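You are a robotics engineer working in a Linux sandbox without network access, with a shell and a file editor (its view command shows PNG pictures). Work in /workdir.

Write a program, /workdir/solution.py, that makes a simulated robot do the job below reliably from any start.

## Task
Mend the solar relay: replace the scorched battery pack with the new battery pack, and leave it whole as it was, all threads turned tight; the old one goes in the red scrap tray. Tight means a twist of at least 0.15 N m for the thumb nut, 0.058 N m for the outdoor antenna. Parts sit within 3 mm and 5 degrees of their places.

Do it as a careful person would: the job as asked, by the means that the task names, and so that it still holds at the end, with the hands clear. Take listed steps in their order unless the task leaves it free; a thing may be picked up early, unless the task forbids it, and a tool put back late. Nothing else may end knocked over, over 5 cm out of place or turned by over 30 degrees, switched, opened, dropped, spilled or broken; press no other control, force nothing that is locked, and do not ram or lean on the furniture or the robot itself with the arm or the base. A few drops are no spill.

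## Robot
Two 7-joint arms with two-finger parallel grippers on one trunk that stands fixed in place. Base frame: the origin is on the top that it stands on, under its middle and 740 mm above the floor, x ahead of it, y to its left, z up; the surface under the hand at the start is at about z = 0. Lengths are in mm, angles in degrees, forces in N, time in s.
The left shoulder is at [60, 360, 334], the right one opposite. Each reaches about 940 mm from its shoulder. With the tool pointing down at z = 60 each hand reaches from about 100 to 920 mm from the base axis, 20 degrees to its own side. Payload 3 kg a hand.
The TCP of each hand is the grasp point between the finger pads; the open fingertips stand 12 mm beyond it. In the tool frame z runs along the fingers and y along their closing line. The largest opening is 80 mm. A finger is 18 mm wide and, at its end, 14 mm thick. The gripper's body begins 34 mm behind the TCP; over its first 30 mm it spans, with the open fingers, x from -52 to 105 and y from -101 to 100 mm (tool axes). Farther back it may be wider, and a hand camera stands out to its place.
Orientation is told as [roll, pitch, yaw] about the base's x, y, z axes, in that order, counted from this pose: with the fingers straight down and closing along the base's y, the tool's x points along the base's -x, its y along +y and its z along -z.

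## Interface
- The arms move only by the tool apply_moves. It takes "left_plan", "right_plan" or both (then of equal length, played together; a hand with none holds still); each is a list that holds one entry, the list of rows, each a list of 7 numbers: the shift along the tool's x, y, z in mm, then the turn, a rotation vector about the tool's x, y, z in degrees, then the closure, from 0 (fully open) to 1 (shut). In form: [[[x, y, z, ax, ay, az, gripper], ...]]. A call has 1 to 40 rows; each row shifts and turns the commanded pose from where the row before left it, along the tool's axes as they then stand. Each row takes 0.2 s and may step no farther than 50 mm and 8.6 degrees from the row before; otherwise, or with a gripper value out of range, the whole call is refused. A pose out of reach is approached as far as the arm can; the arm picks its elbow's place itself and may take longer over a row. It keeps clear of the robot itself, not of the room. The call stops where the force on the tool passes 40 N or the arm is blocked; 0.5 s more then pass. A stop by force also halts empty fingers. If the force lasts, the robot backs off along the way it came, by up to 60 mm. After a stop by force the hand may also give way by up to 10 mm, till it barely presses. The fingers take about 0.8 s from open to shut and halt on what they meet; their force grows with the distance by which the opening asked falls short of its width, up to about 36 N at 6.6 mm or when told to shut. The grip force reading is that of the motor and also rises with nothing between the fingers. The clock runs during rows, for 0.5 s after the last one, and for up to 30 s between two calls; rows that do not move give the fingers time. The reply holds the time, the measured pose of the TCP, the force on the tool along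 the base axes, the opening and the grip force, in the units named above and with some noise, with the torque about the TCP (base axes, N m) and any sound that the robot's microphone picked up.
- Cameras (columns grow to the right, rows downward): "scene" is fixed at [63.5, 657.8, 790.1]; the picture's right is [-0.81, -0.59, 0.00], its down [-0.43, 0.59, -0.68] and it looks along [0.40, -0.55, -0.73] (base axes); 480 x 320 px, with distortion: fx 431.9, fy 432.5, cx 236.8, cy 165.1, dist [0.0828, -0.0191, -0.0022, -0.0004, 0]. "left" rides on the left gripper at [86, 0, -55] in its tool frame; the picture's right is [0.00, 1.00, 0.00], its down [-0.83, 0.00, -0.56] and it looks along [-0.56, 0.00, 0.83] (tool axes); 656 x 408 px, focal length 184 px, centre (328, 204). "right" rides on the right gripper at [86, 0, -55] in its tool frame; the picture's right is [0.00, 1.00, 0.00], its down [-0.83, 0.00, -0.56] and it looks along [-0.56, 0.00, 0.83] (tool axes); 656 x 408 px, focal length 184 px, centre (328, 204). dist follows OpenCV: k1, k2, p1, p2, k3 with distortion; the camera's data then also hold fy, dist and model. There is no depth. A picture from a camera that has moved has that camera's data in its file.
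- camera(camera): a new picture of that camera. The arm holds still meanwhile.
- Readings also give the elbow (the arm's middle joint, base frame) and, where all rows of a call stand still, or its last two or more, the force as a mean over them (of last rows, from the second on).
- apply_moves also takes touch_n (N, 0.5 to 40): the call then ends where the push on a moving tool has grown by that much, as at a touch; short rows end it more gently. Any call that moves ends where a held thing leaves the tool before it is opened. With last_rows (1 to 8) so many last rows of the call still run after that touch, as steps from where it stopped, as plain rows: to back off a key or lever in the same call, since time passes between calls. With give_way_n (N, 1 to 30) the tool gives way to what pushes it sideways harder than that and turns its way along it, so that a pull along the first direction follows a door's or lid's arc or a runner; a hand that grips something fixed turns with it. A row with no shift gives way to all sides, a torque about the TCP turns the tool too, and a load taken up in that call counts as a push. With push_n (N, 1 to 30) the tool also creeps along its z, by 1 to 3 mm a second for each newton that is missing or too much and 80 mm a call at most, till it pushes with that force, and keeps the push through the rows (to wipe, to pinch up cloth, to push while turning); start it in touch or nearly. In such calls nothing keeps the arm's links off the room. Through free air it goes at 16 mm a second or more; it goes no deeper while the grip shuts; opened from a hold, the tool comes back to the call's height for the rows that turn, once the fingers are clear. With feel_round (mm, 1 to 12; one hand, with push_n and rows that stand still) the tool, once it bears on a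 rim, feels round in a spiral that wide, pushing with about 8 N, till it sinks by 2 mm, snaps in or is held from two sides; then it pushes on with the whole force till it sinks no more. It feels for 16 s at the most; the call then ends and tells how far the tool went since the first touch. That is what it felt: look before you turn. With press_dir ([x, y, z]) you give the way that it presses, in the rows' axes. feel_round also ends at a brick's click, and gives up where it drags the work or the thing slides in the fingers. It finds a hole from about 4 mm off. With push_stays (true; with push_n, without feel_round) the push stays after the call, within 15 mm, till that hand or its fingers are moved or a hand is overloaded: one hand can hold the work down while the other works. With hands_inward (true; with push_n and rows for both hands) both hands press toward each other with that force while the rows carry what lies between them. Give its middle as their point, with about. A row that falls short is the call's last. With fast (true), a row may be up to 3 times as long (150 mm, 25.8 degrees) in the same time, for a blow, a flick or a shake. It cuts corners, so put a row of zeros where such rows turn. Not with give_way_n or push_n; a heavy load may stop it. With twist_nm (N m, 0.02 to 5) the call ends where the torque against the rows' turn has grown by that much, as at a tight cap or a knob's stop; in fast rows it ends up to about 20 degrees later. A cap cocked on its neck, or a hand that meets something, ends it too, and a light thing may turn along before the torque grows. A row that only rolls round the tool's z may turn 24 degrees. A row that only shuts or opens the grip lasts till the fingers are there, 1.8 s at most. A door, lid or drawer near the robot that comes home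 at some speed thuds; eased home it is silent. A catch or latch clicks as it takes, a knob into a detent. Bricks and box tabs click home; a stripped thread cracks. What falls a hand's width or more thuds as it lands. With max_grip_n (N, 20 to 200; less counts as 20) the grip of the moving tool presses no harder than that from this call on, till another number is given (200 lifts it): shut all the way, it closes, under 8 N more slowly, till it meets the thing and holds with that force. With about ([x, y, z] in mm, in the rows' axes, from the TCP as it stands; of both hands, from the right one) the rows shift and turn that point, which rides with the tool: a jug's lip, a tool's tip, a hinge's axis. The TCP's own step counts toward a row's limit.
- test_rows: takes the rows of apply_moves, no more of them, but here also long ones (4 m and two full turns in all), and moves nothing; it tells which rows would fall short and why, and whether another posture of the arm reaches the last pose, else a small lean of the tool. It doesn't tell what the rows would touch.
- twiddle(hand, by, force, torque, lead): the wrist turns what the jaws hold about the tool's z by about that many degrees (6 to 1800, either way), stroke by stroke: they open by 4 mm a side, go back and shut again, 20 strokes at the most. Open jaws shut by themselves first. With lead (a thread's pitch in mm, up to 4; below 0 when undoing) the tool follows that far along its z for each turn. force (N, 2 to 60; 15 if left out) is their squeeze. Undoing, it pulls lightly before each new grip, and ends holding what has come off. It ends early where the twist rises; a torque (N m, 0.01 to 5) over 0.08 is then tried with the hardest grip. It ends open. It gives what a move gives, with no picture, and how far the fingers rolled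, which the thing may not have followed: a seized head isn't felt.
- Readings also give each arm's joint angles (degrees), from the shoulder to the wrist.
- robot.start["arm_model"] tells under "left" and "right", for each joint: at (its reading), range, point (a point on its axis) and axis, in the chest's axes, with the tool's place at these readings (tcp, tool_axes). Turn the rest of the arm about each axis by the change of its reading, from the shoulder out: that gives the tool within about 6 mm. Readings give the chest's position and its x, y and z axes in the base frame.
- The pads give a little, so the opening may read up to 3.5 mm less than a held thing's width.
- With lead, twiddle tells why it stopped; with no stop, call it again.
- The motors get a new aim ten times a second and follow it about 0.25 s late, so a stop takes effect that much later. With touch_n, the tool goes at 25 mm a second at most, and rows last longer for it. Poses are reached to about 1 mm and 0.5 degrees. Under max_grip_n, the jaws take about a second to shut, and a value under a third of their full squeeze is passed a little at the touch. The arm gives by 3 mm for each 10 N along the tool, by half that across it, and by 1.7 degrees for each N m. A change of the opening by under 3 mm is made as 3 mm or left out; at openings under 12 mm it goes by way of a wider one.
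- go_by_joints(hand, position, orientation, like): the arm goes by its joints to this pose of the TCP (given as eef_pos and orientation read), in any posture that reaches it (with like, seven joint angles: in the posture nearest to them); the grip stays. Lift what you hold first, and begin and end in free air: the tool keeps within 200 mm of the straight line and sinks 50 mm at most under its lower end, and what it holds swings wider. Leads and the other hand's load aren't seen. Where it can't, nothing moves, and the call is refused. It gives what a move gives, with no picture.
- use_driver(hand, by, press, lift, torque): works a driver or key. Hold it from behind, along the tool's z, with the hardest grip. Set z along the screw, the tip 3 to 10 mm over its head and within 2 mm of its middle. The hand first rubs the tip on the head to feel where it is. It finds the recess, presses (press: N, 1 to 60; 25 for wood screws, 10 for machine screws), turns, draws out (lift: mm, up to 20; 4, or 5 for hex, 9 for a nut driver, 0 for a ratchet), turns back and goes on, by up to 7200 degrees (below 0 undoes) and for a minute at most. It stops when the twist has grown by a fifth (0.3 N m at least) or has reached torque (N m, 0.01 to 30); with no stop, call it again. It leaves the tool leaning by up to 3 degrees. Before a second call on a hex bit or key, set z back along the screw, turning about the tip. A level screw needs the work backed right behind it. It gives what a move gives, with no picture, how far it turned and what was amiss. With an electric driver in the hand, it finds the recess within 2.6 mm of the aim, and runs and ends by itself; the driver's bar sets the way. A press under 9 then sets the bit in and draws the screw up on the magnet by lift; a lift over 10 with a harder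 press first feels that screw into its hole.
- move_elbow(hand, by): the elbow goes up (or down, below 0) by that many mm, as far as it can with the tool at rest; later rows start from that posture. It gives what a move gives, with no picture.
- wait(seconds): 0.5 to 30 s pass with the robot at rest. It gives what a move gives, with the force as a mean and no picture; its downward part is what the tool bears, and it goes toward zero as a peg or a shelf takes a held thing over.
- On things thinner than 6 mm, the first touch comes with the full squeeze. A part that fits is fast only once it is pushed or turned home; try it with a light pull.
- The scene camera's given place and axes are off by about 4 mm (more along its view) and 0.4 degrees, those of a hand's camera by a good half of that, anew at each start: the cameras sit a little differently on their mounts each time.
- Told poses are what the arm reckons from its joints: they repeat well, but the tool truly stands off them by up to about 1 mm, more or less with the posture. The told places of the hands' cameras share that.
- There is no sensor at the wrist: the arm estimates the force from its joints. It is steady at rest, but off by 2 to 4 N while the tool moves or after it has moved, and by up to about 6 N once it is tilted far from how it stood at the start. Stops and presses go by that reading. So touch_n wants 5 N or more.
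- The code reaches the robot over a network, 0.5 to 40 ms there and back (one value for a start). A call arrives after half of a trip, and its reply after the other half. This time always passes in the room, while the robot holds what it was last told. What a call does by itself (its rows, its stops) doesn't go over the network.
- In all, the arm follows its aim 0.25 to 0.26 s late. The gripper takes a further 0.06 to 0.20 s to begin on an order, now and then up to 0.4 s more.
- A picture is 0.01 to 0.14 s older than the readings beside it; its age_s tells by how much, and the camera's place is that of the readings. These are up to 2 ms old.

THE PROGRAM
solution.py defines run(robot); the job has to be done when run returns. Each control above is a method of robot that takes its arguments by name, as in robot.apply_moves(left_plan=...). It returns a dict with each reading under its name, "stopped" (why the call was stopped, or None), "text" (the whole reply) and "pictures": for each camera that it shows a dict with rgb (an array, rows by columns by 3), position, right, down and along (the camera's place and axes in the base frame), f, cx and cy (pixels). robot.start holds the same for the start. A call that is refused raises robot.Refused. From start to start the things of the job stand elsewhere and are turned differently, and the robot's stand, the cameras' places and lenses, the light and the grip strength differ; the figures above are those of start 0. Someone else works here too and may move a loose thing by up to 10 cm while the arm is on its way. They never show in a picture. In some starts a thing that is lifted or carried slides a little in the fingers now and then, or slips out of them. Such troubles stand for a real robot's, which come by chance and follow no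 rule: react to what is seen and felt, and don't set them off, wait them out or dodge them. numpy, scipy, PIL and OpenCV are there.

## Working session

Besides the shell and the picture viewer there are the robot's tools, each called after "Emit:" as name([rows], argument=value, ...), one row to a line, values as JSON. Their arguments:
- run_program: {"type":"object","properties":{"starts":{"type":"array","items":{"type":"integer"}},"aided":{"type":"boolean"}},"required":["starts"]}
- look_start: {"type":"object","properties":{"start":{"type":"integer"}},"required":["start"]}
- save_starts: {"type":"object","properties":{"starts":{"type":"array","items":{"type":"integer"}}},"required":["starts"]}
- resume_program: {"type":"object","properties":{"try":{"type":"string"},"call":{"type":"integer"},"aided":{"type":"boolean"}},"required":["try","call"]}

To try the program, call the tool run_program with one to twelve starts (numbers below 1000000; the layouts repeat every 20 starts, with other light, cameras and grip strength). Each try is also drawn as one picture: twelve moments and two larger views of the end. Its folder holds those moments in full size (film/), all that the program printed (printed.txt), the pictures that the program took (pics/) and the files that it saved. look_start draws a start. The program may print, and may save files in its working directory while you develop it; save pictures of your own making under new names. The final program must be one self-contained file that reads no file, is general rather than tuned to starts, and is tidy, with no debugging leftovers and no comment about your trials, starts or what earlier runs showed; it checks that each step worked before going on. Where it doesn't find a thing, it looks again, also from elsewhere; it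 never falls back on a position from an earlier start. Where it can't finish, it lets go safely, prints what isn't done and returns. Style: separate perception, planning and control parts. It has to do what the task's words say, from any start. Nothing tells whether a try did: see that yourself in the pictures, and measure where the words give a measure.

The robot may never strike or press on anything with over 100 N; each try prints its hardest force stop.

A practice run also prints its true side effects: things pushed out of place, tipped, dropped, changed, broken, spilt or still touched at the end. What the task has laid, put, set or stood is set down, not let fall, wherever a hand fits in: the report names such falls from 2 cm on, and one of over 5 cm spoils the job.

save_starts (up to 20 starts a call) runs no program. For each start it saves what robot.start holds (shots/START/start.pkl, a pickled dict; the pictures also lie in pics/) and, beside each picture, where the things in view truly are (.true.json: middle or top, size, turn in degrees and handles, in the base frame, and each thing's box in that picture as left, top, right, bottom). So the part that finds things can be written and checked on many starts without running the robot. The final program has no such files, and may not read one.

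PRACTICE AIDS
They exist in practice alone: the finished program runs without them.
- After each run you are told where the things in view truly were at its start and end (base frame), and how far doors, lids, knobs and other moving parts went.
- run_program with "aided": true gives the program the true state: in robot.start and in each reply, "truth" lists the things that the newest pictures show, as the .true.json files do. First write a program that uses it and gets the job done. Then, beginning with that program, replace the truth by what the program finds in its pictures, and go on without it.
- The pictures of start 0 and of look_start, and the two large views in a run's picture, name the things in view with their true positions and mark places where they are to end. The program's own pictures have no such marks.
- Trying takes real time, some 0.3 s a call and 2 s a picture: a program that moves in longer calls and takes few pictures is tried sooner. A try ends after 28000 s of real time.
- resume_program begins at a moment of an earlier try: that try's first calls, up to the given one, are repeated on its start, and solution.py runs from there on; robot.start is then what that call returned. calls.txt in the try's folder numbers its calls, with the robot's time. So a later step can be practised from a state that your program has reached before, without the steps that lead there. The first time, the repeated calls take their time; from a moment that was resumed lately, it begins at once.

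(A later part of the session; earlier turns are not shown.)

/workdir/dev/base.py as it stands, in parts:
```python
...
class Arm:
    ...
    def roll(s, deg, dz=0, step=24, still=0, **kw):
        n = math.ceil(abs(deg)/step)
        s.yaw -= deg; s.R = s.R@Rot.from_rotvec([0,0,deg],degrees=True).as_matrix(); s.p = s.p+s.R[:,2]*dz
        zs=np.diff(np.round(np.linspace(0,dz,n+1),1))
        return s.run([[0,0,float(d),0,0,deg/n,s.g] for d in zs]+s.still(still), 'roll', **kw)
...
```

View /workdir/pics/m.png

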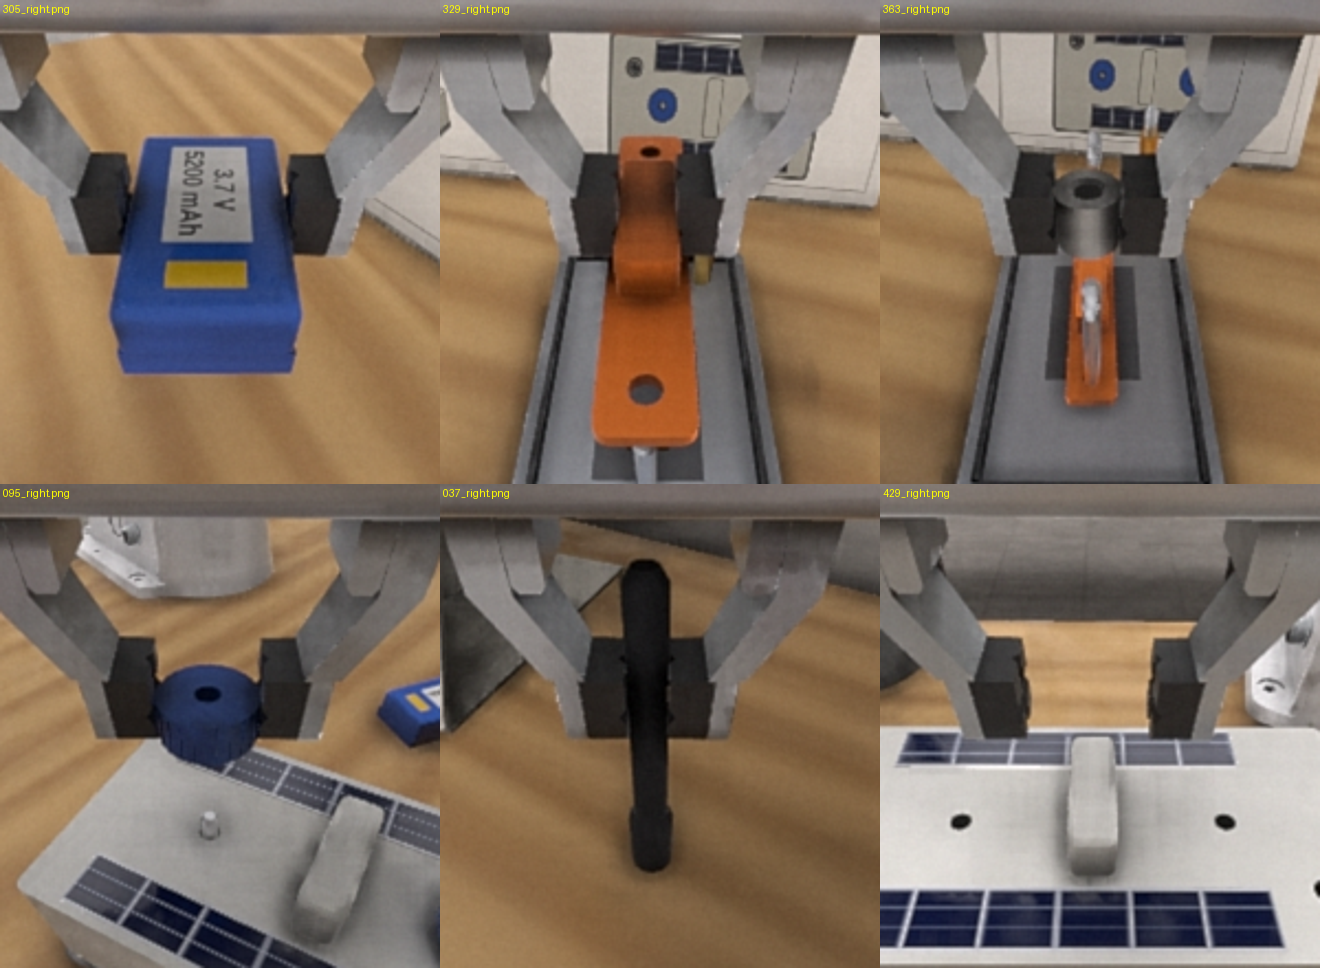

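```bash
mkdir -p /workdir/src && cd /workdir && cat > src/00_head.py <<'EOF'
"""Mend the solar relay: open it, swap the battery pack and close it again.

The program has five parts:
  geometry    rigid poses and solid models of the things on the table
  perception  finds those models in the pictures of the hand cameras
  planning    chooses arms, grips, carrying heights and places to lay parts
  control     turns goals into rows for one arm
  job         the steps of the repair, each checked before the next
Lengths are in mm, angles in degrees, forces in N.
"""
import math

import cv2
import numpy as np
from scipy.spatial import ConvexHull
from scipy.spatial.transform import Rotation


class Trouble(Exception):
    """A step has failed in a way that trying again will not mend."""


class Lost(Exception):
    """The hand no longer holds what it should."""


EOF
cat > src/10_geometry.py <<'EOF'
# =============================================================================
# Geometry
# =============================================================================

def turn(vector):
    """Rotation matrix of a rotation vector in degrees."""
    return Rotation.from_rotvec(np.asarray(vector, float), degrees=True).as_matrix()


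def wrap(angle, period=360.0):
    return (angle + period / 2) % period - period / 2


def unit(v):
    return v / np.maximum(np.linalg.norm(v, axis=-1, keepdims=True), 1e-9)


class Pose:
    """A rigid transform; `a @ b` chains poses or moves points."""

    def __init__(self, R=None, t=(0, 0, 0)):
        self.R = np.eye(3) if R is None else R
        self.t = np.array(t, float)

    @staticmethod
    def flat(x, y, z=0.0, yaw=0.0):
        return Pose(turn([0, 0, yaw]), (x, y, z))

    def __matmul__(self, other):
        if isinstance(other, Pose):
            return Pose(self.R @ other.R, self.R @ other.t + self.t)
        return np.asarray(other, float) @ self.R.T + self.t

    def inverse(self):
        return Pose(self.R.T, -self.R.T @ self.t)

    def shifted(self, x=0.0, y=0.0, z=0.0):
        return Pose(self.R, self.t + (x, y, z))

    @property
    def yaw(self):
        return math.degrees(math.atan2(self.R[1, 0], self.R[0, 0]))

    @property
    def tilt(self):
        return math.degrees(math.acos(np.clip(self.R[2, 2], -1, 1)))


(WOOD, GREY, DARK, BLUE, NAVY, RED, ORANGE, BROWN, YELLOW, ANY, HAND) = range(11)


def ring(radius, z, x=0.0, y=0.0, n=20):
    a = np.arange(n) * 2 * np.pi / n
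    return np.c_[x + radius * np.cos(a), y + radius * np.sin(a), np.full(n, float(z))]


def rect(lx, ly, z, x=0.0, y=0.0, cut=0.0):
    """A level rectangle, anticlockwise, with its corners cut off by `cut`."""
    a, b = lx / 2, ly / 2
    half = [(a, cut - b), (a, b - cut), (a - cut, b), (cut - a, b)] if cut else [(a, -b), (a, b)]
    return np.array([(x + s * p, y + s * q, z) for s in (1, -1) for p, q in half], float)


def along_edge(a, b, spacing):
    n = max(1, round(float(np.linalg.norm(b - a)) / spacing))
    return a + np.outer((np.arange(n) + 0.5) / n, b - a)


class Solid:
    """A convex body lofted through level outlines. Marks are patches on its top."""

    def __init__(self, colour, *outlines, marks=(), traced=True):
        self.colour, self.outlines, self.marks, self.traced = colour, outlines, marks, traced
        self.corners = np.vstack(outlines)
        self.centre = self.corners.mean(0)
        self.radius = np.linalg.norm(self.corners - self.centre, axis=1).max()
        n = len(outlines[0])
        self.faces = [outlines[0][::-1], outlines[-1]]
        for low, high in zip(outlines, outlines[1:]):
            self.faces += [np.array([low[i], low[(i + 1) % n], high[(i + 1) % n], high[i]]) for i in range(n)]
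        self.normals = unit(np.array([np.cross(f[2] - f[0], f[1] - f[-1]) * -1 for f in self.faces]))
        self.offsets = np.array([f[0] @ m for f, m in zip(self.faces, self.normals)])

    def edges(self):
        """Each edge as its two ends and the normals of the faces that meet there."""
        n, levels, normals = len(self.outlines[0]), len(self.outlines), self.normals
        for k, outline in enumerate(self.outlines):
            for i in range(n):
                below = normals[0] if k == 0 else normals[2 + (k - 1) * n + i]
                above = normals[1] if k == levels - 1 else normals[2 + k * n + i]
                yield outline[i], outline[(i + 1) % n], below, above
                if k < levels - 1:
                    yield outline[i], self.outlines[k + 1][i], above, normals[2 + k * n + (i - 1) % n]
        for _, outline in self.marks:
            for a, b in zip(outline, np.roll(outline, -1, 0)):
                yield a, b, normals[1], -normals[1]

    def colour_at(self, points, on_top):
        colours = np.full(len(points), self.colour)
        for colour, outline in self.marks:
            sides = np.roll(outline, -1, 0) - outline
            gap = points[:, None, :2] - outline[:, :2]
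            inside = (sides[:, 0] * gap[..., 1] - sides[:, 1] * gap[..., 0] >= 0).all(1)
            colours[inside & on_top] = colour
        return colours

    def hit(self, origin, rays):
        """Where rays enter the body: distance (inf for a miss) and face."""
        slope = rays @ self.normals.T
        slope[np.abs(slope) < 1e-9] = 1e-9
        reach = (self.offsets - self.normals @ origin) / slope
        entering = np.where(slope < 0, reach, -np.inf)
        near, far = entering.max(1), np.where(slope > 0, reach, np.inf).min(1)
        return np.where((near < far) & (near > 0), near, np.inf), entering.argmax(1)


class Model:
    """Solids that form one rigid part. Its origin is the middle of its underside."""

    def __init__(self, solids, spacing=4.0, period=360.0):
        self.solids, self.period = solids, period
        self.colour = solids[0].colour
        self.corners = np.vstack([s.corners for s in solids])
        self.centre = (self.corners.min(0) + self.corners.max(0)) / 2
        self.radius = np.linalg.norm(self.corners - self.centre, axis=1).max()
        self.height = self.corners[:, 2].max()
        rows = [(p, unit(b - a), n1, n2) for s in solids if s.traced for a, b, n1, n2 in s.edges()
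                for p in along_edge(a, b, spacing)]
        self.points, self.tangents, self.left, self.right = np.array(rows).reshape(-1, 4, 3).transpose(1, 0, 2)


class Thing:
    """A model at a pose in the base frame."""

    def __init__(self, name, model, pose):
        self.name, self.model, self.pose = name, model, pose

    def at(self, pose):
        return Thing(self.name, self.model, pose)

    @property
    def centre(self):
        return self.pose @ self.model.centre


def box(colour, lx, ly, z0, z1, x=0.0, y=0.0, cut=0.0, bevel=0.0, **options):
    outlines = [rect(lx, ly, z0, x, y, cut), rect(lx, ly, z1 - bevel, x, y, cut)]
    if bevel:
        outlines.append(rect(lx - 2 * bevel, ly - 2 * bevel, z1, x, y, cut))
    return Solid(colour, *outlines, **options)


def rod(colour, profile, x=0.0, y=0.0, n=20, **options):
    """A round body from (radius, height) pairs."""
    return Solid(colour, *[ring(r, z, x, y, n) for r, z in profile], **options)


EOF
cat > dev/shapes.py <<'EOF'
# parametrised models, for measuring the parts' dimensions from pictures
D=dict(bl=184,bw=100,bh=10,bb=1,gl=171,gw=87,gt=3,gh=14,padl=70,padw=40,
 cl=180,cw=96,ch=57,cb=1,sl=128,sw=20,sy=35,sx=0,hr=3.8,ar=5,rl=50,rw=14,
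 nr=12.5,nh=16,nc=4,nhole=3, slr=8,slh=14,slhole=3.8, kl=108,kw=20,kh=4,khole=4,krl=40,krw=13,krh=15,
 dl=112,dw=44,dh=2,dhole=4,canl=30,canw=23,canh=13, pl=68,pw=38,ph=20,pb=2,ll=38,lw=22,lx=-6,yl=6,yw=18,yx=23,
 abr=7.5,abh=18,asr=5,atr=4.5,ah=96, tl=140,tw=100,th=24)
def build(D):
    g=type('G',(),D); M={}
    studs=[(44,0),(-44,0)]
    M['base']=Model([box(GREY,g.bl,g.bw,0,g.bh,cut=3,bevel=g.bb,marks=[(ANY,rect(g.padl,g.padw,g.bh))])]
      +[box(DARK,g.gl,g.gt,g.bh,g.gh,y=s*(g.gw-g.gt)/2) for s in (1,-1)]+[box(DARK,g.gt,g.gw,g.bh,g.gh,x=s*(g.gl-g.gt)/2) for s in (1,-1)]
      +[rod(ANY,[(3,10),(3,76)],x,y,8,traced=False) for x,y in studs]+[rod(ANY,[(4,10),(4,76)],-70,26,8,traced=False)],6)
    M['cover']=Model([box(GREY,g.cl,g.cw,0,g.ch,cut=2,bevel=g.cb,marks=[(NAVY,rect(g.sl,g.sw,g.ch,g.sx,s*g.sy)) for s in (1,-1)]+[(DARK,ring(g.hr,g.ch,x,y,10)) for x,y in studs]+[(DARK,ring(g.ar,g.ch,-70,26,10))]),
       box(GREY,g.rw,g.rl,g.ch,75,traced=False)],6)
    M['nut']=Model([rod(BLUE,[(g.nr,g.nc),(g.nr,g.nh)],marks=[(DARK,ring(g.nhole,g.nh,n=10))]),rod(BLUE,[(7,0),(7,g.nc)])],3,0)
    M['sleeve']=Model([rod(GREY,[(g.slr,0),(g.slr,g.slh)],marks=[(DARK,ring(g.slhole,g.slh,n=10))])],2.5,0)
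    M['clamp']=Model([box(ORANGE,g.kl,g.kw,0,g.kh,cut=1.5,marks=[(ANY,ring(g.khole,g.kh,x,y,10)) for x,y in studs]),box(ORANGE,g.krl,g.krw,g.kh,g.krh,bevel=1)],3,180)
    M['board']=Model([box(RED,g.dl,g.dw,0,g.dh,cut=1.5,marks=[(ANY,ring(g.dhole,g.dh,x,y,10)) for x,y in studs]),box(RED,g.canl,g.canw,g.dh,g.canh,marks=[(GREY,rect(g.canl-1,g.canw-1,g.canh))])],4,180)
    M['new']=Model([box(BLUE,g.pl,g.pw,0,g.ph,cut=1.5,bevel=g.pb,marks=[(GREY,rect(g.ll,g.lw,g.ph,g.lx)),(YELLOW,rect(g.yl,g.yw,g.ph,g.yx))])],3)
    M['old']=Model([box(BROWN,g.pl,g.pw,0,g.ph,cut=1.5,bevel=g.pb)],3,180)
    M['antenna']=Model([rod(DARK,[(g.asr,g.abh),(g.atr,g.ah-3),(g.atr-2,g.ah)],n=12),rod(DARK,[(g.abr,0),(g.abr,g.abh)],n=12)],3,0)
    return M
EOF
cat > src/20_vision.py <<'EOF'
# =============================================================================
# Perception
# =============================================================================

WOOD_RGB = np.array([0.61, 0.50, 0.35], np.float32)


def band(value, low, high, soft):
    """1 between low and high, fading to 0 over `soft` on either side."""
    return np.clip(np.minimum(value - low, high - value) / soft + 1, 0, 1)


def balance(rgb):
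    """Remove colour cast and exposure, with the table's wood as the reference."""
    image = rgb.astype(np.float32) / 255
    hue, sat, val = cv2.split(cv2.cvtColor(image, cv2.COLOR_RGB2HSV))
    wood = (hue > 24) & (hue < 48) & (sat > 0.33) & (sat < 0.68) & (val > 0.25)
    if wood.mean() < 0.02:
        return image
    return image * (WOOD_RGB / np.median(image[wood], axis=0))


def classify(image):
    """How well each pixel fits each colour class, from 0 to 1."""
    hue, sat, val = cv2.split(cv2.cvtColor(image, cv2.COLOR_RGB2HSV))
    warm = wrap(hue)
    chroma = sat * val
    fit = np.zeros((HAND + 1, *hue.shape), np.float32)
    fit[WOOD] = band(warm, 29, 42, 5) * band(sat, 0.33, 0.55, 0.1) * band(val, 0.33, 9, 0.12)
    fit[GREY] = band(sat, -1, 0.17, 0.12) * band(val, 0.3, 9, 0.12)
    fit[DARK] = band(val, -1, 0.22, 0.12) * band(chroma, -1, 0.06, 0.05)
    fit[BLUE] = band(hue, 210, 235, 12) * band(sat, 0.5, 9, 0.2) * band(chroma, 0.14, 9, 0.07)
    fit[NAVY] = band(hue, 205, 260, 25) * band(chroma, 0.05, 0.22, 0.04) * band(val, -1, 0.45, 0.15)
    fit[RED] = band(warm, -15, 6, 7) * band(sat, 0.42, 9, 0.17)
    fit[ORANGE] = band(warm, 14, 25, 5) * band(sat, 0.62, 9, 0.1)
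    fit[BROWN] = band(warm, 15, 36, 8) * band(sat, 0.2, 0.55, 0.1) * band(val, -1, 0.4, 0.1)
    fit[YELLOW] = band(warm, 36, 55, 8) * band(sat, 0.5, 9, 0.25)
    return fit


class View:
    """One picture of a hand camera, with the hand that blocks part of it."""

    def __init__(self, picture, mount, hand):
        self.image = balance(picture["rgb"])
        self.fit = classify(self.image)
        axes = np.column_stack([picture["right"], picture["down"], picture["along"]])
        self.told = Pose(Rotation.from_matrix(axes).as_matrix(), picture["position"])
        self.focal = picture["f"]
        self.middle = np.array([picture["cx"], picture["cy"]]) - 0.5
        self.size = np.array(self.image.shape[1::-1])
        self.mount, self.hand = mount, hand

    @property
    def camera(self):
        return self.told @ self.mount.error

    def project(self, points):
        local = self.camera.inverse() @ points
        depth = np.maximum(local[..., 2:], 1.0)
        return local[..., :2] / depth * self.focal + self.middle

    def rays(self, pixels):
        return unit(np.c_[(pixels - self.middle) / self.focal, np.ones(len(pixels))] @ self.camera.R.T)

    def contains(self, pixels, margin=0):
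        return ((pixels >= margin) & (pixels <= self.size - 1 - margin)).all(-1)

    def fit_at(self, colours, pixels):
        index = np.clip(np.rint(pixels), 0, self.size - 1).astype(int)
        return self.fit[colours, index[..., 1], index[..., 0]]

    def cast(self, pixels, things):
        """What should show at these pixels: distance, colour class and index of the thing."""
        origin, rays = self.camera.t, self.rays(pixels)
        distance, colour, owner = np.full(len(rays), np.inf), np.full(len(rays), WOOD), np.full(len(rays), -1)
        for index, thing in enumerate([*things, self.hand]):
            start, local = thing.pose.inverse() @ origin, rays @ thing.pose.R
            for solid in thing.model.solids:
                to_centre = solid.centre - start
                near = np.flatnonzero(to_centre @ to_centre - (local @ to_centre) ** 2 < solid.radius ** 2)
                if not len(near):
                    continue
                reach, face = solid.hit(start, local[near])
                first = reach < distance[near]
                seen = near[first]
                distance[seen], owner[seen] = reach[first], index
                colour[seen] = solid.colour_at(start + local[seen] * reach[first, None], face[first] == 1)
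        return distance, colour, owner


class Mount:
    """How a camera truly sits, relative to the place that is told for it."""

    def __init__(self):
        self.error = Pose()

    def vector(self):
        return np.r_[self.error.t, Rotation.from_matrix(self.error.R).as_rotvec(degrees=True)]


def outline(view, things, others):
    """Points where `things` should show a change of colour, with their direction in the picture."""
    parts = []
    for thing in things:
        model = thing.model
        towards = thing.pose.inverse() @ view.camera.t - model.points
        rim = (towards * model.left).sum(1) * (towards * model.right).sum(1) < 0
        parts.append(np.c_[thing.pose @ model.points[rim], model.tangents[rim] @ thing.pose.R.T])
    points, tangents = np.hsplit(np.vstack(parts), 2)
    pixels = view.project(points)
    along = unit(view.project(points + 0.1 * tangents) - pixels)
    normals = np.c_[along[:, 1], -along[:, 0]]
    keep = view.contains(pixels, 4)
    points, pixels, normals = points[keep], pixels[keep], normals[keep]
    sides = np.vstack([pixels - 0.6 * normals, pixels + 0.6 * normals])
    distance, colour, _ = [a.reshape(2, -1) for a in view.cast(sides, [*things, *others])]
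    own = np.linalg.norm(points - view.camera.t, axis=1)
    keep = (distance.min(0) > own * 0.975 - 1) & (colour[0] != colour[1]) & (colour.max(0) != HAND)
    return points[keep], pixels[keep], normals[keep], colour[:, keep]


def trace(view, pixels, normals, colours, reach):
    """Find each expected change of colour along its normal: offset in pixels and confidence."""
    steps = np.arange(-reach - 2.5, reach + 2.75, 0.5)
    line = (pixels[:, None] + steps[:, None] * normals[:, None]).astype(np.float32)
    aside = 0.8 * np.c_[-normals[:, 1], normals[:, 0]].astype(np.float32)[:, None]
    profile = sum(cv2.remap(view.image, line + k * aside, None, cv2.INTER_LINEAR, borderMode=cv2.BORDER_REPLICATE)
                  for k in (-1, 0, 1)) / 3
    change = profile[:, 6:-4] - profile[:, 4:-6]
    grey = change.mean(2, keepdims=True)
    strength = np.sqrt((grey ** 2).sum(2) + 3 * ((change - grey) ** 2).sum(2))
    lead = view.fit_at(colours[0][:, None], line) - view.fit_at(colours[1][:, None], line)
    right_way = np.clip(lead[:, 2:-8] - lead[:, 8:-2], 0, 1)
    offsets = steps[5:-5]
    peak = np.zeros(strength.shape, bool)
    peak[:, 1:-1] = (strength[:, 1:-1] >= strength[:, :-2]) & (strength[:, 1:-1] > strength[:, 2:])
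    merit = peak * right_way * np.minimum(strength / 0.08, 1) * strength ** 0.25
    best = np.clip((merit * np.exp(-0.5 * (offsets / reach) ** 2)).argmax(1), 1, len(offsets) - 2)
    row = np.arange(len(best))
    before, here, after = (strength[row, best + k] for k in (-1, 0, 1))
    shift = np.clip(0.5 * (before - after) / np.minimum(before - 2 * here + after, -1e-6), -0.5, 0.5)
    confidence = (peak * right_way * np.minimum(strength / 0.08, 1))[row, best]
    return offsets[best] + 0.5 * shift, confidence


def sensitivity(view, points, normals, pivot):
    """Pixels along the normals per mm and degree of the thing (base axes) and of the mount."""
    camera = view.camera
    local = camera.inverse() @ points
    slope = np.c_[normals, -(normals * local[:, :2]).sum(1) / local[:, 2]] * (view.focal / local[:, 2:])
    world = slope @ camera.R.T
    return np.c_[world, np.radians(np.cross(points - pivot, world)), -slope, -np.radians(np.cross(local, slope))]


class Fit:
    """The outcome of fitting: the move that lays the things on the picture, and how well."""

    def __init__(self, things, move, edges, count, area):
        self.move, self.edges, self.count, self.area = move, edges, count, area
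        self.pose = move @ things[0].pose
        self.quality = edges * area * min(1.0, count / 12)


RESTING = (30, 30, 0.6, 0.15, 0.15, 30)
FREE = (30, 30, 10, 8, 8, 30)
MOUNT_SPREAD = np.array([2.5, 2.5, 3.0, 0.3, 0.3, 0.3])


def fit_pose(things, views, others=(), spread=RESTING, axes=None, reaches=(7, 4, 2.5, 2), calibrate=False):
    """Move `things` as one body till their outlines lie on the pictures' edges.

    spread: how far the body may be from its pose along and about `axes` (base axes if None).
    calibrate: fit the camera's mount too, which takes views from several sides.
    """
    axes = np.eye(3) if axes is None else axes
    frame = np.kron(np.eye(2), axes)
    firm = np.r_[1 / np.square(spread), 1 / MOUNT_SPREAD ** 2 if calibrate else np.full(6, 1e12)]
    pivot, state, move = things[0].centre, np.zeros(12), Pose()
    mount = views[0].mount
    if calibrate:
        state[6:] = mount.vector()
    edges = count = 0
    for reach in reaches:
        rows, offsets, trust = [], [], []
        for view in views:
            points, pixels, normals, colours = outline(view, [t.at(move @ t.pose) for t in things], others)
            if len(points):
                offset, confidence = trace(view, pixels, normals, colours, reach)
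                rows.append(sensitivity(view, points, normals, move @ pivot))
                offsets.append(offset)
                trust.append(confidence)
        if not rows:
            return Fit(things, move, 0, 0, 0)
        rows, offsets, trust = np.vstack(rows), np.concatenate(offsets), np.concatenate(trust)
        rows[:, :6] = rows[:, :6] @ frame
        count = len(offsets)
        noise = 0.3 * math.sqrt(max(1.0, count / (30 * len(views))))
        step = np.zeros(12)
        for scale in np.geomspace(reach, max(0.5, reach / 5), 6):
            weight = trust / (1 + ((offsets - rows @ step) / scale) ** 2) ** 2 / noise ** 2
            step = np.linalg.solve(rows.T * weight @ rows + np.diag(firm), rows.T @ (weight * offsets) - firm * state)
        state += step
        R = turn(axes @ state[3:6])
        move = Pose(R, pivot + axes @ state[:3] - R @ pivot)
        if calibrate:
            mount.error = Pose(turn(state[9:]), state[6:9])
        edges = np.mean((np.abs(offsets - rows @ step) < 0.9) & (trust > 0.25))
    return Fit(things, move, edges, count, agreement([t.at(move @ t.pose) for t in things], views, others))


def agreement(things, views, others=()):
    """How well the pictures show the colours that `things` should have, from 0 to 1."""
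    total, count = np.zeros(HAND + 1), np.zeros(HAND + 1)
    corners = np.vstack([t.pose @ t.model.corners for t in things])
    for view in views:
        frame = np.clip(view.project(corners), 0, view.size - 1)
        low, high = frame.min(0), frame.max(0)
        step = max(1.0, math.sqrt(np.prod(high - low) / 2500))
        pixels = np.mgrid[low[0]:high[0]:step, low[1]:high[1]:step].reshape(2, -1).T
        _, colour, owner = view.cast(pixels, [*things, *others])
        mine = (owner >= 0) & (owner < len(things)) & (colour < ANY)
        np.add.at(total, colour[mine], view.fit_at(colour[mine], pixels[mine]))
        np.add.at(count, colour[mine], 1)
    weight = np.sqrt(count)
    return float((total / np.maximum(count, 1)) @ weight / weight.sum()) if count.any() else 0.0


CAMERA_IN_TOOL = Pose(np.array([[0, -0.8268, -0.5625], [1, 0, 0], [0, -0.5625, 0.8268]]), (86, 0, -54.5))


def hand_model(opening):
    """What the gripper hides from its own camera, a little oversize, in the tool frame."""
    solids = [box(HAND, 58, 220, -90, -32, traced=False)]
    for side in (1, -1):
        def cut(z, inner, outer):
            return rect(21, outer - inner, z, 0, side * (opening / 2 + (inner + outer) / 2))
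        solids += [Solid(HAND, cut(-10, -1.5, 20), cut(13.5, -1.5, 16), traced=False),
                   Solid(HAND, cut(-26, 14, 38), cut(-8, 2, 20), traced=False),
                   Solid(HAND, cut(-36, 8, 42), cut(-22, 8, 36), traced=False)]
    return Model(solids)


EOF
cat > dev/vis.py <<'EOF'
import json,glob,sys,os
import numpy as np, cv2
G=globals()
for f in ('00_head','10_geometry','20_vision'): exec(open(f'/workdir/src/{f}.py').read(),G)
def load(path,mount,w):
    p=json.load(open(path[:-4]+'.json')); p['rgb']=cv2.imread(path)[...,::-1]
    v=View(p,mount,None); v.hand=Thing('hand',hand_model(w),v.told@CAMERA_IN_TOOL.inverse()); v.name=os.path.basename(path); return v
def draw(v,things,others=(),s=3,pad=15,crop=True,hand=False):
    im=cv2.resize((np.clip(v.image,0,1)*255).astype(np.uint8),None,fx=s,fy=s,interpolation=cv2.INTER_CUBIC)
    pts,pix,nr,col=outline(v,things,others)
    if hand:
        g=np.mgrid[0:656:3,0:408:3].reshape(2,-1).T.astype(float); c=v.cast(g,[])[1]
        for q in g[c==HAND]: cv2.circle(im,tuple(((q+.5)*s).astype(int)),1,(255,0,255),-1)
    if len(pix):
        off,conf=trace(v,pix,nr,col,2.5)
        for q,o,c in zip(pix,off,conf):
            cv2.circle(im,tuple(np.rint(((q+.5)*s-.5)*16).astype(int)),18,(0,255,0) if abs(o)<.9 and c>.25 else (255,0,255) if c>.25 else (0,255,255),-1,cv2.LINE_AA,4)
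    if crop:
        c=np.clip(v.project(np.vstack([t.pose@t.model.corners for t in things])),0,v.size-1)
        lo=np.maximum(c.min(0)-pad,0).astype(int)*s; hi=(c.max(0)+pad).astype(int)*s
        im=im[lo[1]:hi[1],lo[0]:hi[0]]
    return np.ascontiguousarray(im[::-1,::-1])
def sheet(ims,out='/workdir/pics/m.png',W=1400,H=None):
    if H: ims=[cv2.resize(i,None,fx=min(H/i.shape[0],W/i.shape[1]),fy=min(H/i.shape[0],W/i.shape[1]),interpolation=cv2.INTER_AREA) for i in ims]
    x=y=h=0; pl=[]
    for i in ims:
        if x+i.shape[1]>W and x: x=0; y+=h; h=0
        pl.append((x,y)); x+=i.shape[1]+3; h=max(h,i.shape[0]+3)
    S=np.zeros((y+h,max(a+i.shape[1] for (a,b),i in zip(pl,ims)),3),np.uint8)
    for (a,b),i in zip(pl,ims): S[b:b+i.shape[0],a:a+i.shape[1]]=i
    cv2.imwrite(out,S[...,::-1])
def ortho(v,pose,z,lx,ly,s=6):
    X,Y=np.meshgrid(np.arange(-lx*s/2,lx*s/2)/s,-np.arange(-ly*s/2,ly*s/2)/s)
    px=v.project(pose@np.stack([X,Y,np.full(X.shape,z)],-1)).astype(np.float32)
    im=(np.clip(cv2.remap(v.image,px,None,cv2.INTER_CUBIC),0,1)*255).astype(np.uint8)
    for k in range(-int(lx/20)*10,int(lx/2)+1,10):
        for j in range(-int(ly/20)*10,int(ly/2)+1,10): cv2.circle(im,(int(lx*s/2+k*s),int(ly*s/2-j*s)),3 if k==0 or j==0 else 1,(0,255,0),-1)
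    return im
EOF
cat runs/011_start0/log.txt runs/012_start0/log.txt | cut -c1-130 | grep -v "^go\|^grip" | awk '!s[$0]++' | head -60; grep -n camera runs/011_start0/calls.txt | tail -15 | cut -c1-100
```

```text
     T solar cover [195.0, 170.0, 38.0] [180.0, 96.0, 75.0] -90.0 0 [0.0, 76.0]
     T relay base [374.0, 85.0, 38.0] [184.0, 100.0, 76.0] -165.0 0 [0.0, 76.0]
     T radio board [374.0, 85.0, 54.0] [112.0, 44.0, 13.0] -165.0 0 [48.0, 61.0]
     T solar cover [195.0, 170.0, 37.0] [180.0, 96.0, 75.0] -90.0 0 [0.0, 75.0]
     T new battery pack [346.0, 286.0, 10.0] [68.0, 38.0, 20.0] -117.0 0 [0.0, 20.0]
     T thumb nut [199.0, -59.0, 8.0] [25.0, 25.0, 16.0] 170.0 0 [0.0, 16.0]
     T thumb nut [240.0, -58.0, 8.0] [25.0, 25.0, 16.0] 148.0 0 [0.0, 16.0]
     T outdoor antenna [539.0, -130.0, 48.0] [15.0, 15.0, 96.0] 65.0 0 [0.0, 96.0]
     T scorched battery pack [374.0, 85.0, 20.0] [68.0, 38.0, 20.0] -165.0 0 [10.0, 30.0]
     T battery clamp [374.0, 85.0, 38.0] [108.0, 20.0, 15.0] -165.0 0 [30.0, 45.0]
     T short sleeve [331.0, 73.0, 41.0] [16.0, 16.0, 14.0] -165.0 0 [34.0, 48.0]
     T radio board [375.0, 84.0, 95.0] [112.0, 44.0, 13.0] -165.0 0 [89.0, 101.0]
     T radio board [319.0, -81.0, 6.0] [112.0, 44.0, 13.0] -169.0 0 [0.0, 13.0]
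     T short sleeve [416.0, 96.0, 41.0] [16.0, 16.0, 14.0] -165.0 0 [34.0, 48.0]
     T short sleeve [331.0, 73.0, 99.0] [16.0, 16.0, 14.0] -165.0 0 [92.0, 106.0]
     T short sleeve [400.0, -70.0, 7.0] [16.0, 16.0, 14.0] -165.0 0 [0.0, 14.0]
     T short sleeve [416.0, 96.0, 98.0] [16.0, 16.0, 14.0] -165.0 0 [91.0, 105.0]
     T short sleeve [440.0, -60.0, 7.0] [16.0, 16.0, 14.0] -165.0 0 [0.0, 14.0]
     T battery clamp [374.0, 84.0, 95.0] [108.0, 20.0, 15.0] -165.0 0 [88.0, 103.0]
     T battery clamp [319.0, -150.0, 8.0] [108.0, 20.0, 15.0] -165.0 0 [0.0, 15.0]
142:142 251.5 s camera
147:147 257.8 s camera
151:151 262.5 s camera
153:153 263.4 s camera
155:155 266.4 s camera
157:157 269.3 s camera
159:159 270.2 s camera
163:163 276.3 s camera
165:165 277.4 s camera
167:167 279.5 s camera
173:173 293.7 s camera
176:176 295.9 s camera
178:178 297.3 s camera
180:180 300.2 s camera
182:182 301.1 s camera
```

```bash
cd /workdir && cat > dev/t1.py <<'EOF'
exec(open('dev/vis.py').read()); exec(open('dev/shapes.py').read())
m=Mount()
R=Pose.flat(374,85,0,-165)
ims=[]
v=load('runs/013_start0/pics/292_right.png',m,54); ims.append(ortho(v,R,10,200,110,3.4)); ims.append(ortho(v,R,14,200,110,3.4))
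v=load('runs/015_start0/pics/429_right.png',m,30); ims.append(ortho(v,Pose.flat(195,170,0,-90),57,200,110,3.4))
v=load('runs/010_start0/pics/163_right.png',m,30); ims.append(ortho(v,Pose.flat(374,85,0,-165),67,200,110,3.4))
v=load('runs/011_start0/pics/209_right.png',m,40); ims.append(ortho(v,Pose.flat(319,-81,0,-169),2,130,60,5))
v=load('runs/013_start0/pics/300_right.png',m,54); ims.append(ortho(v,Pose.flat(346,286,0,-117),20,90,60,5))
sheet(ims)
EOF
python3 dev/t1.py
```

```text
(no output)
```

View /workdir/pics/m.png

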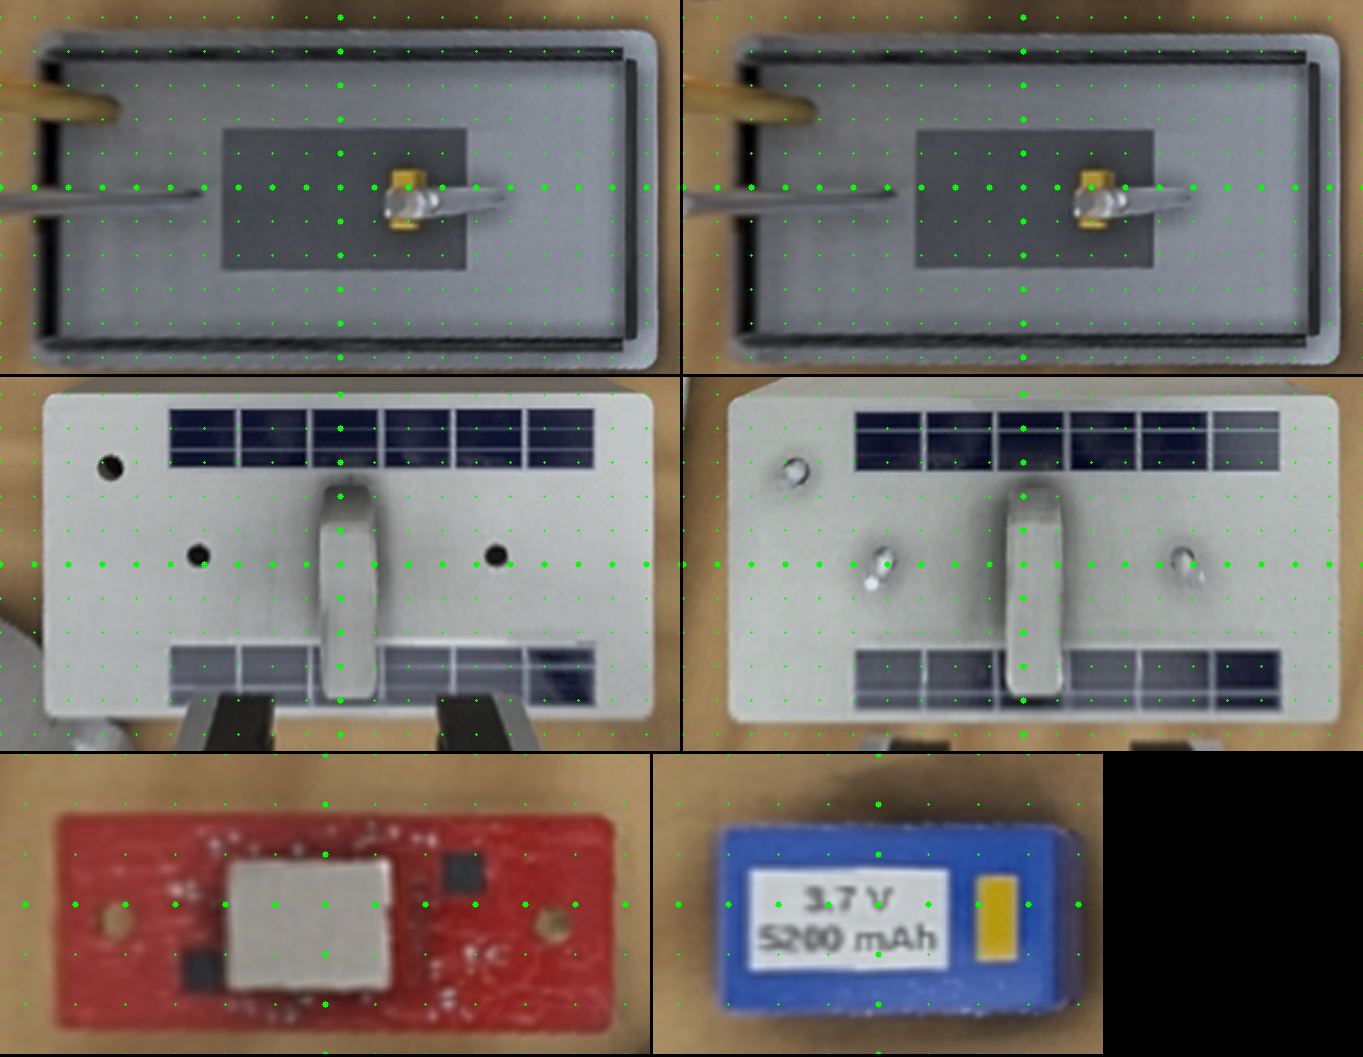

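```bash
cd /workdir && sed -i 's/sl=128,sw=20,sy=35,sx=0,hr=3.8,ar=5,rl=50/sl=125,sw=17.5,sy=35,sx=10,hr=3.5,ar=4,rl=44/; s/ll=38,lw=22,lx=-6,yl=6,yw=18,yx=23/ll=40,lw=20,lx=-8,yl=8,yw=17,yx=22/; s/padl=70,padw=40/padl=72,padw=42/; s/dhole=4,canl=30,canw=23/dhole=3.6,canl=30,canw=24/' dev/shapes.py && cat > dev/t2.py <<'EOF'
exec(open('dev/vis.py').read()); exec(open('dev/shapes.py').read())
import time
np.set_printoptions(precision=2,suppress=True)
M=build(D); m=Mount()
def closed(R,parts='cnna'):
    T=[Thing('base',M['base'],R),Thing('cover',M['cover'],R@Pose.flat(0,0,10))]
    if 'nn' in parts: T+=[Thing('nut',M['nut'],R@Pose.flat(x,0,67)) for x in (44,-44)]
    if 'a' in parts: T+=[Thing('antenna',M['antenna'],R@Pose.flat(-70,26,67))]
    return T
R=Pose.flat(373,83,0,-167)
vs=[load('runs/010_start0/pics/003_right.png',m,80),load('runs/010_start0/pics/007_right.png',m,19.4)]+[load(f,m,80) for f in sorted(glob.glob('runs/009_start0/pics/*right.png'))[-3:]]
t=time.time()
f=fit_pose(closed(R),vs,calibrate=True,reaches=(8,6,4,2.5,2,2)); print(time.time()-t, f.pose.t,f.pose.yaw,f.edges,f.area,f.count,m.vector())
ims=[draw(v,closed(f.pose),s=3,hand=True) for v in vs]
for v in vs:
    g=fit_pose(closed(f.pose),[v]); print(v.name,g.pose.t,round(g.pose.yaw,2),g.edges,g.area,g.count)
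sheet(ims,H=450)
EOF
python3 dev/t2.py
```

```text
0.1503913402557373 [373.3   84.27   0.03] -166.7350714425025 0.820476858345021 0.9298354930772482 1426 [-2.25  0.45  1.61 -0.14 -0.34 -0.32]
003_right.png [373.16  84.59  -0.16] -166.66 0.8144927536231884 0.9183614591819689 345
007_right.png [373.23  83.69  -0.82] -166.66 0.8616352201257862 0.9027755429541339 318
020_right.png [373.53  84.71  -0.01] -166.91 0.8371428571428572 0.9367412323744552 350
023_right.png [373.35  84.27  -0.4 ] -166.74 0.915057915057915 0.946584422652356 259
025_right.png [373.32  84.44  -0.05] -166.82 0.8506493506493507 0.9146772557942537 154
```

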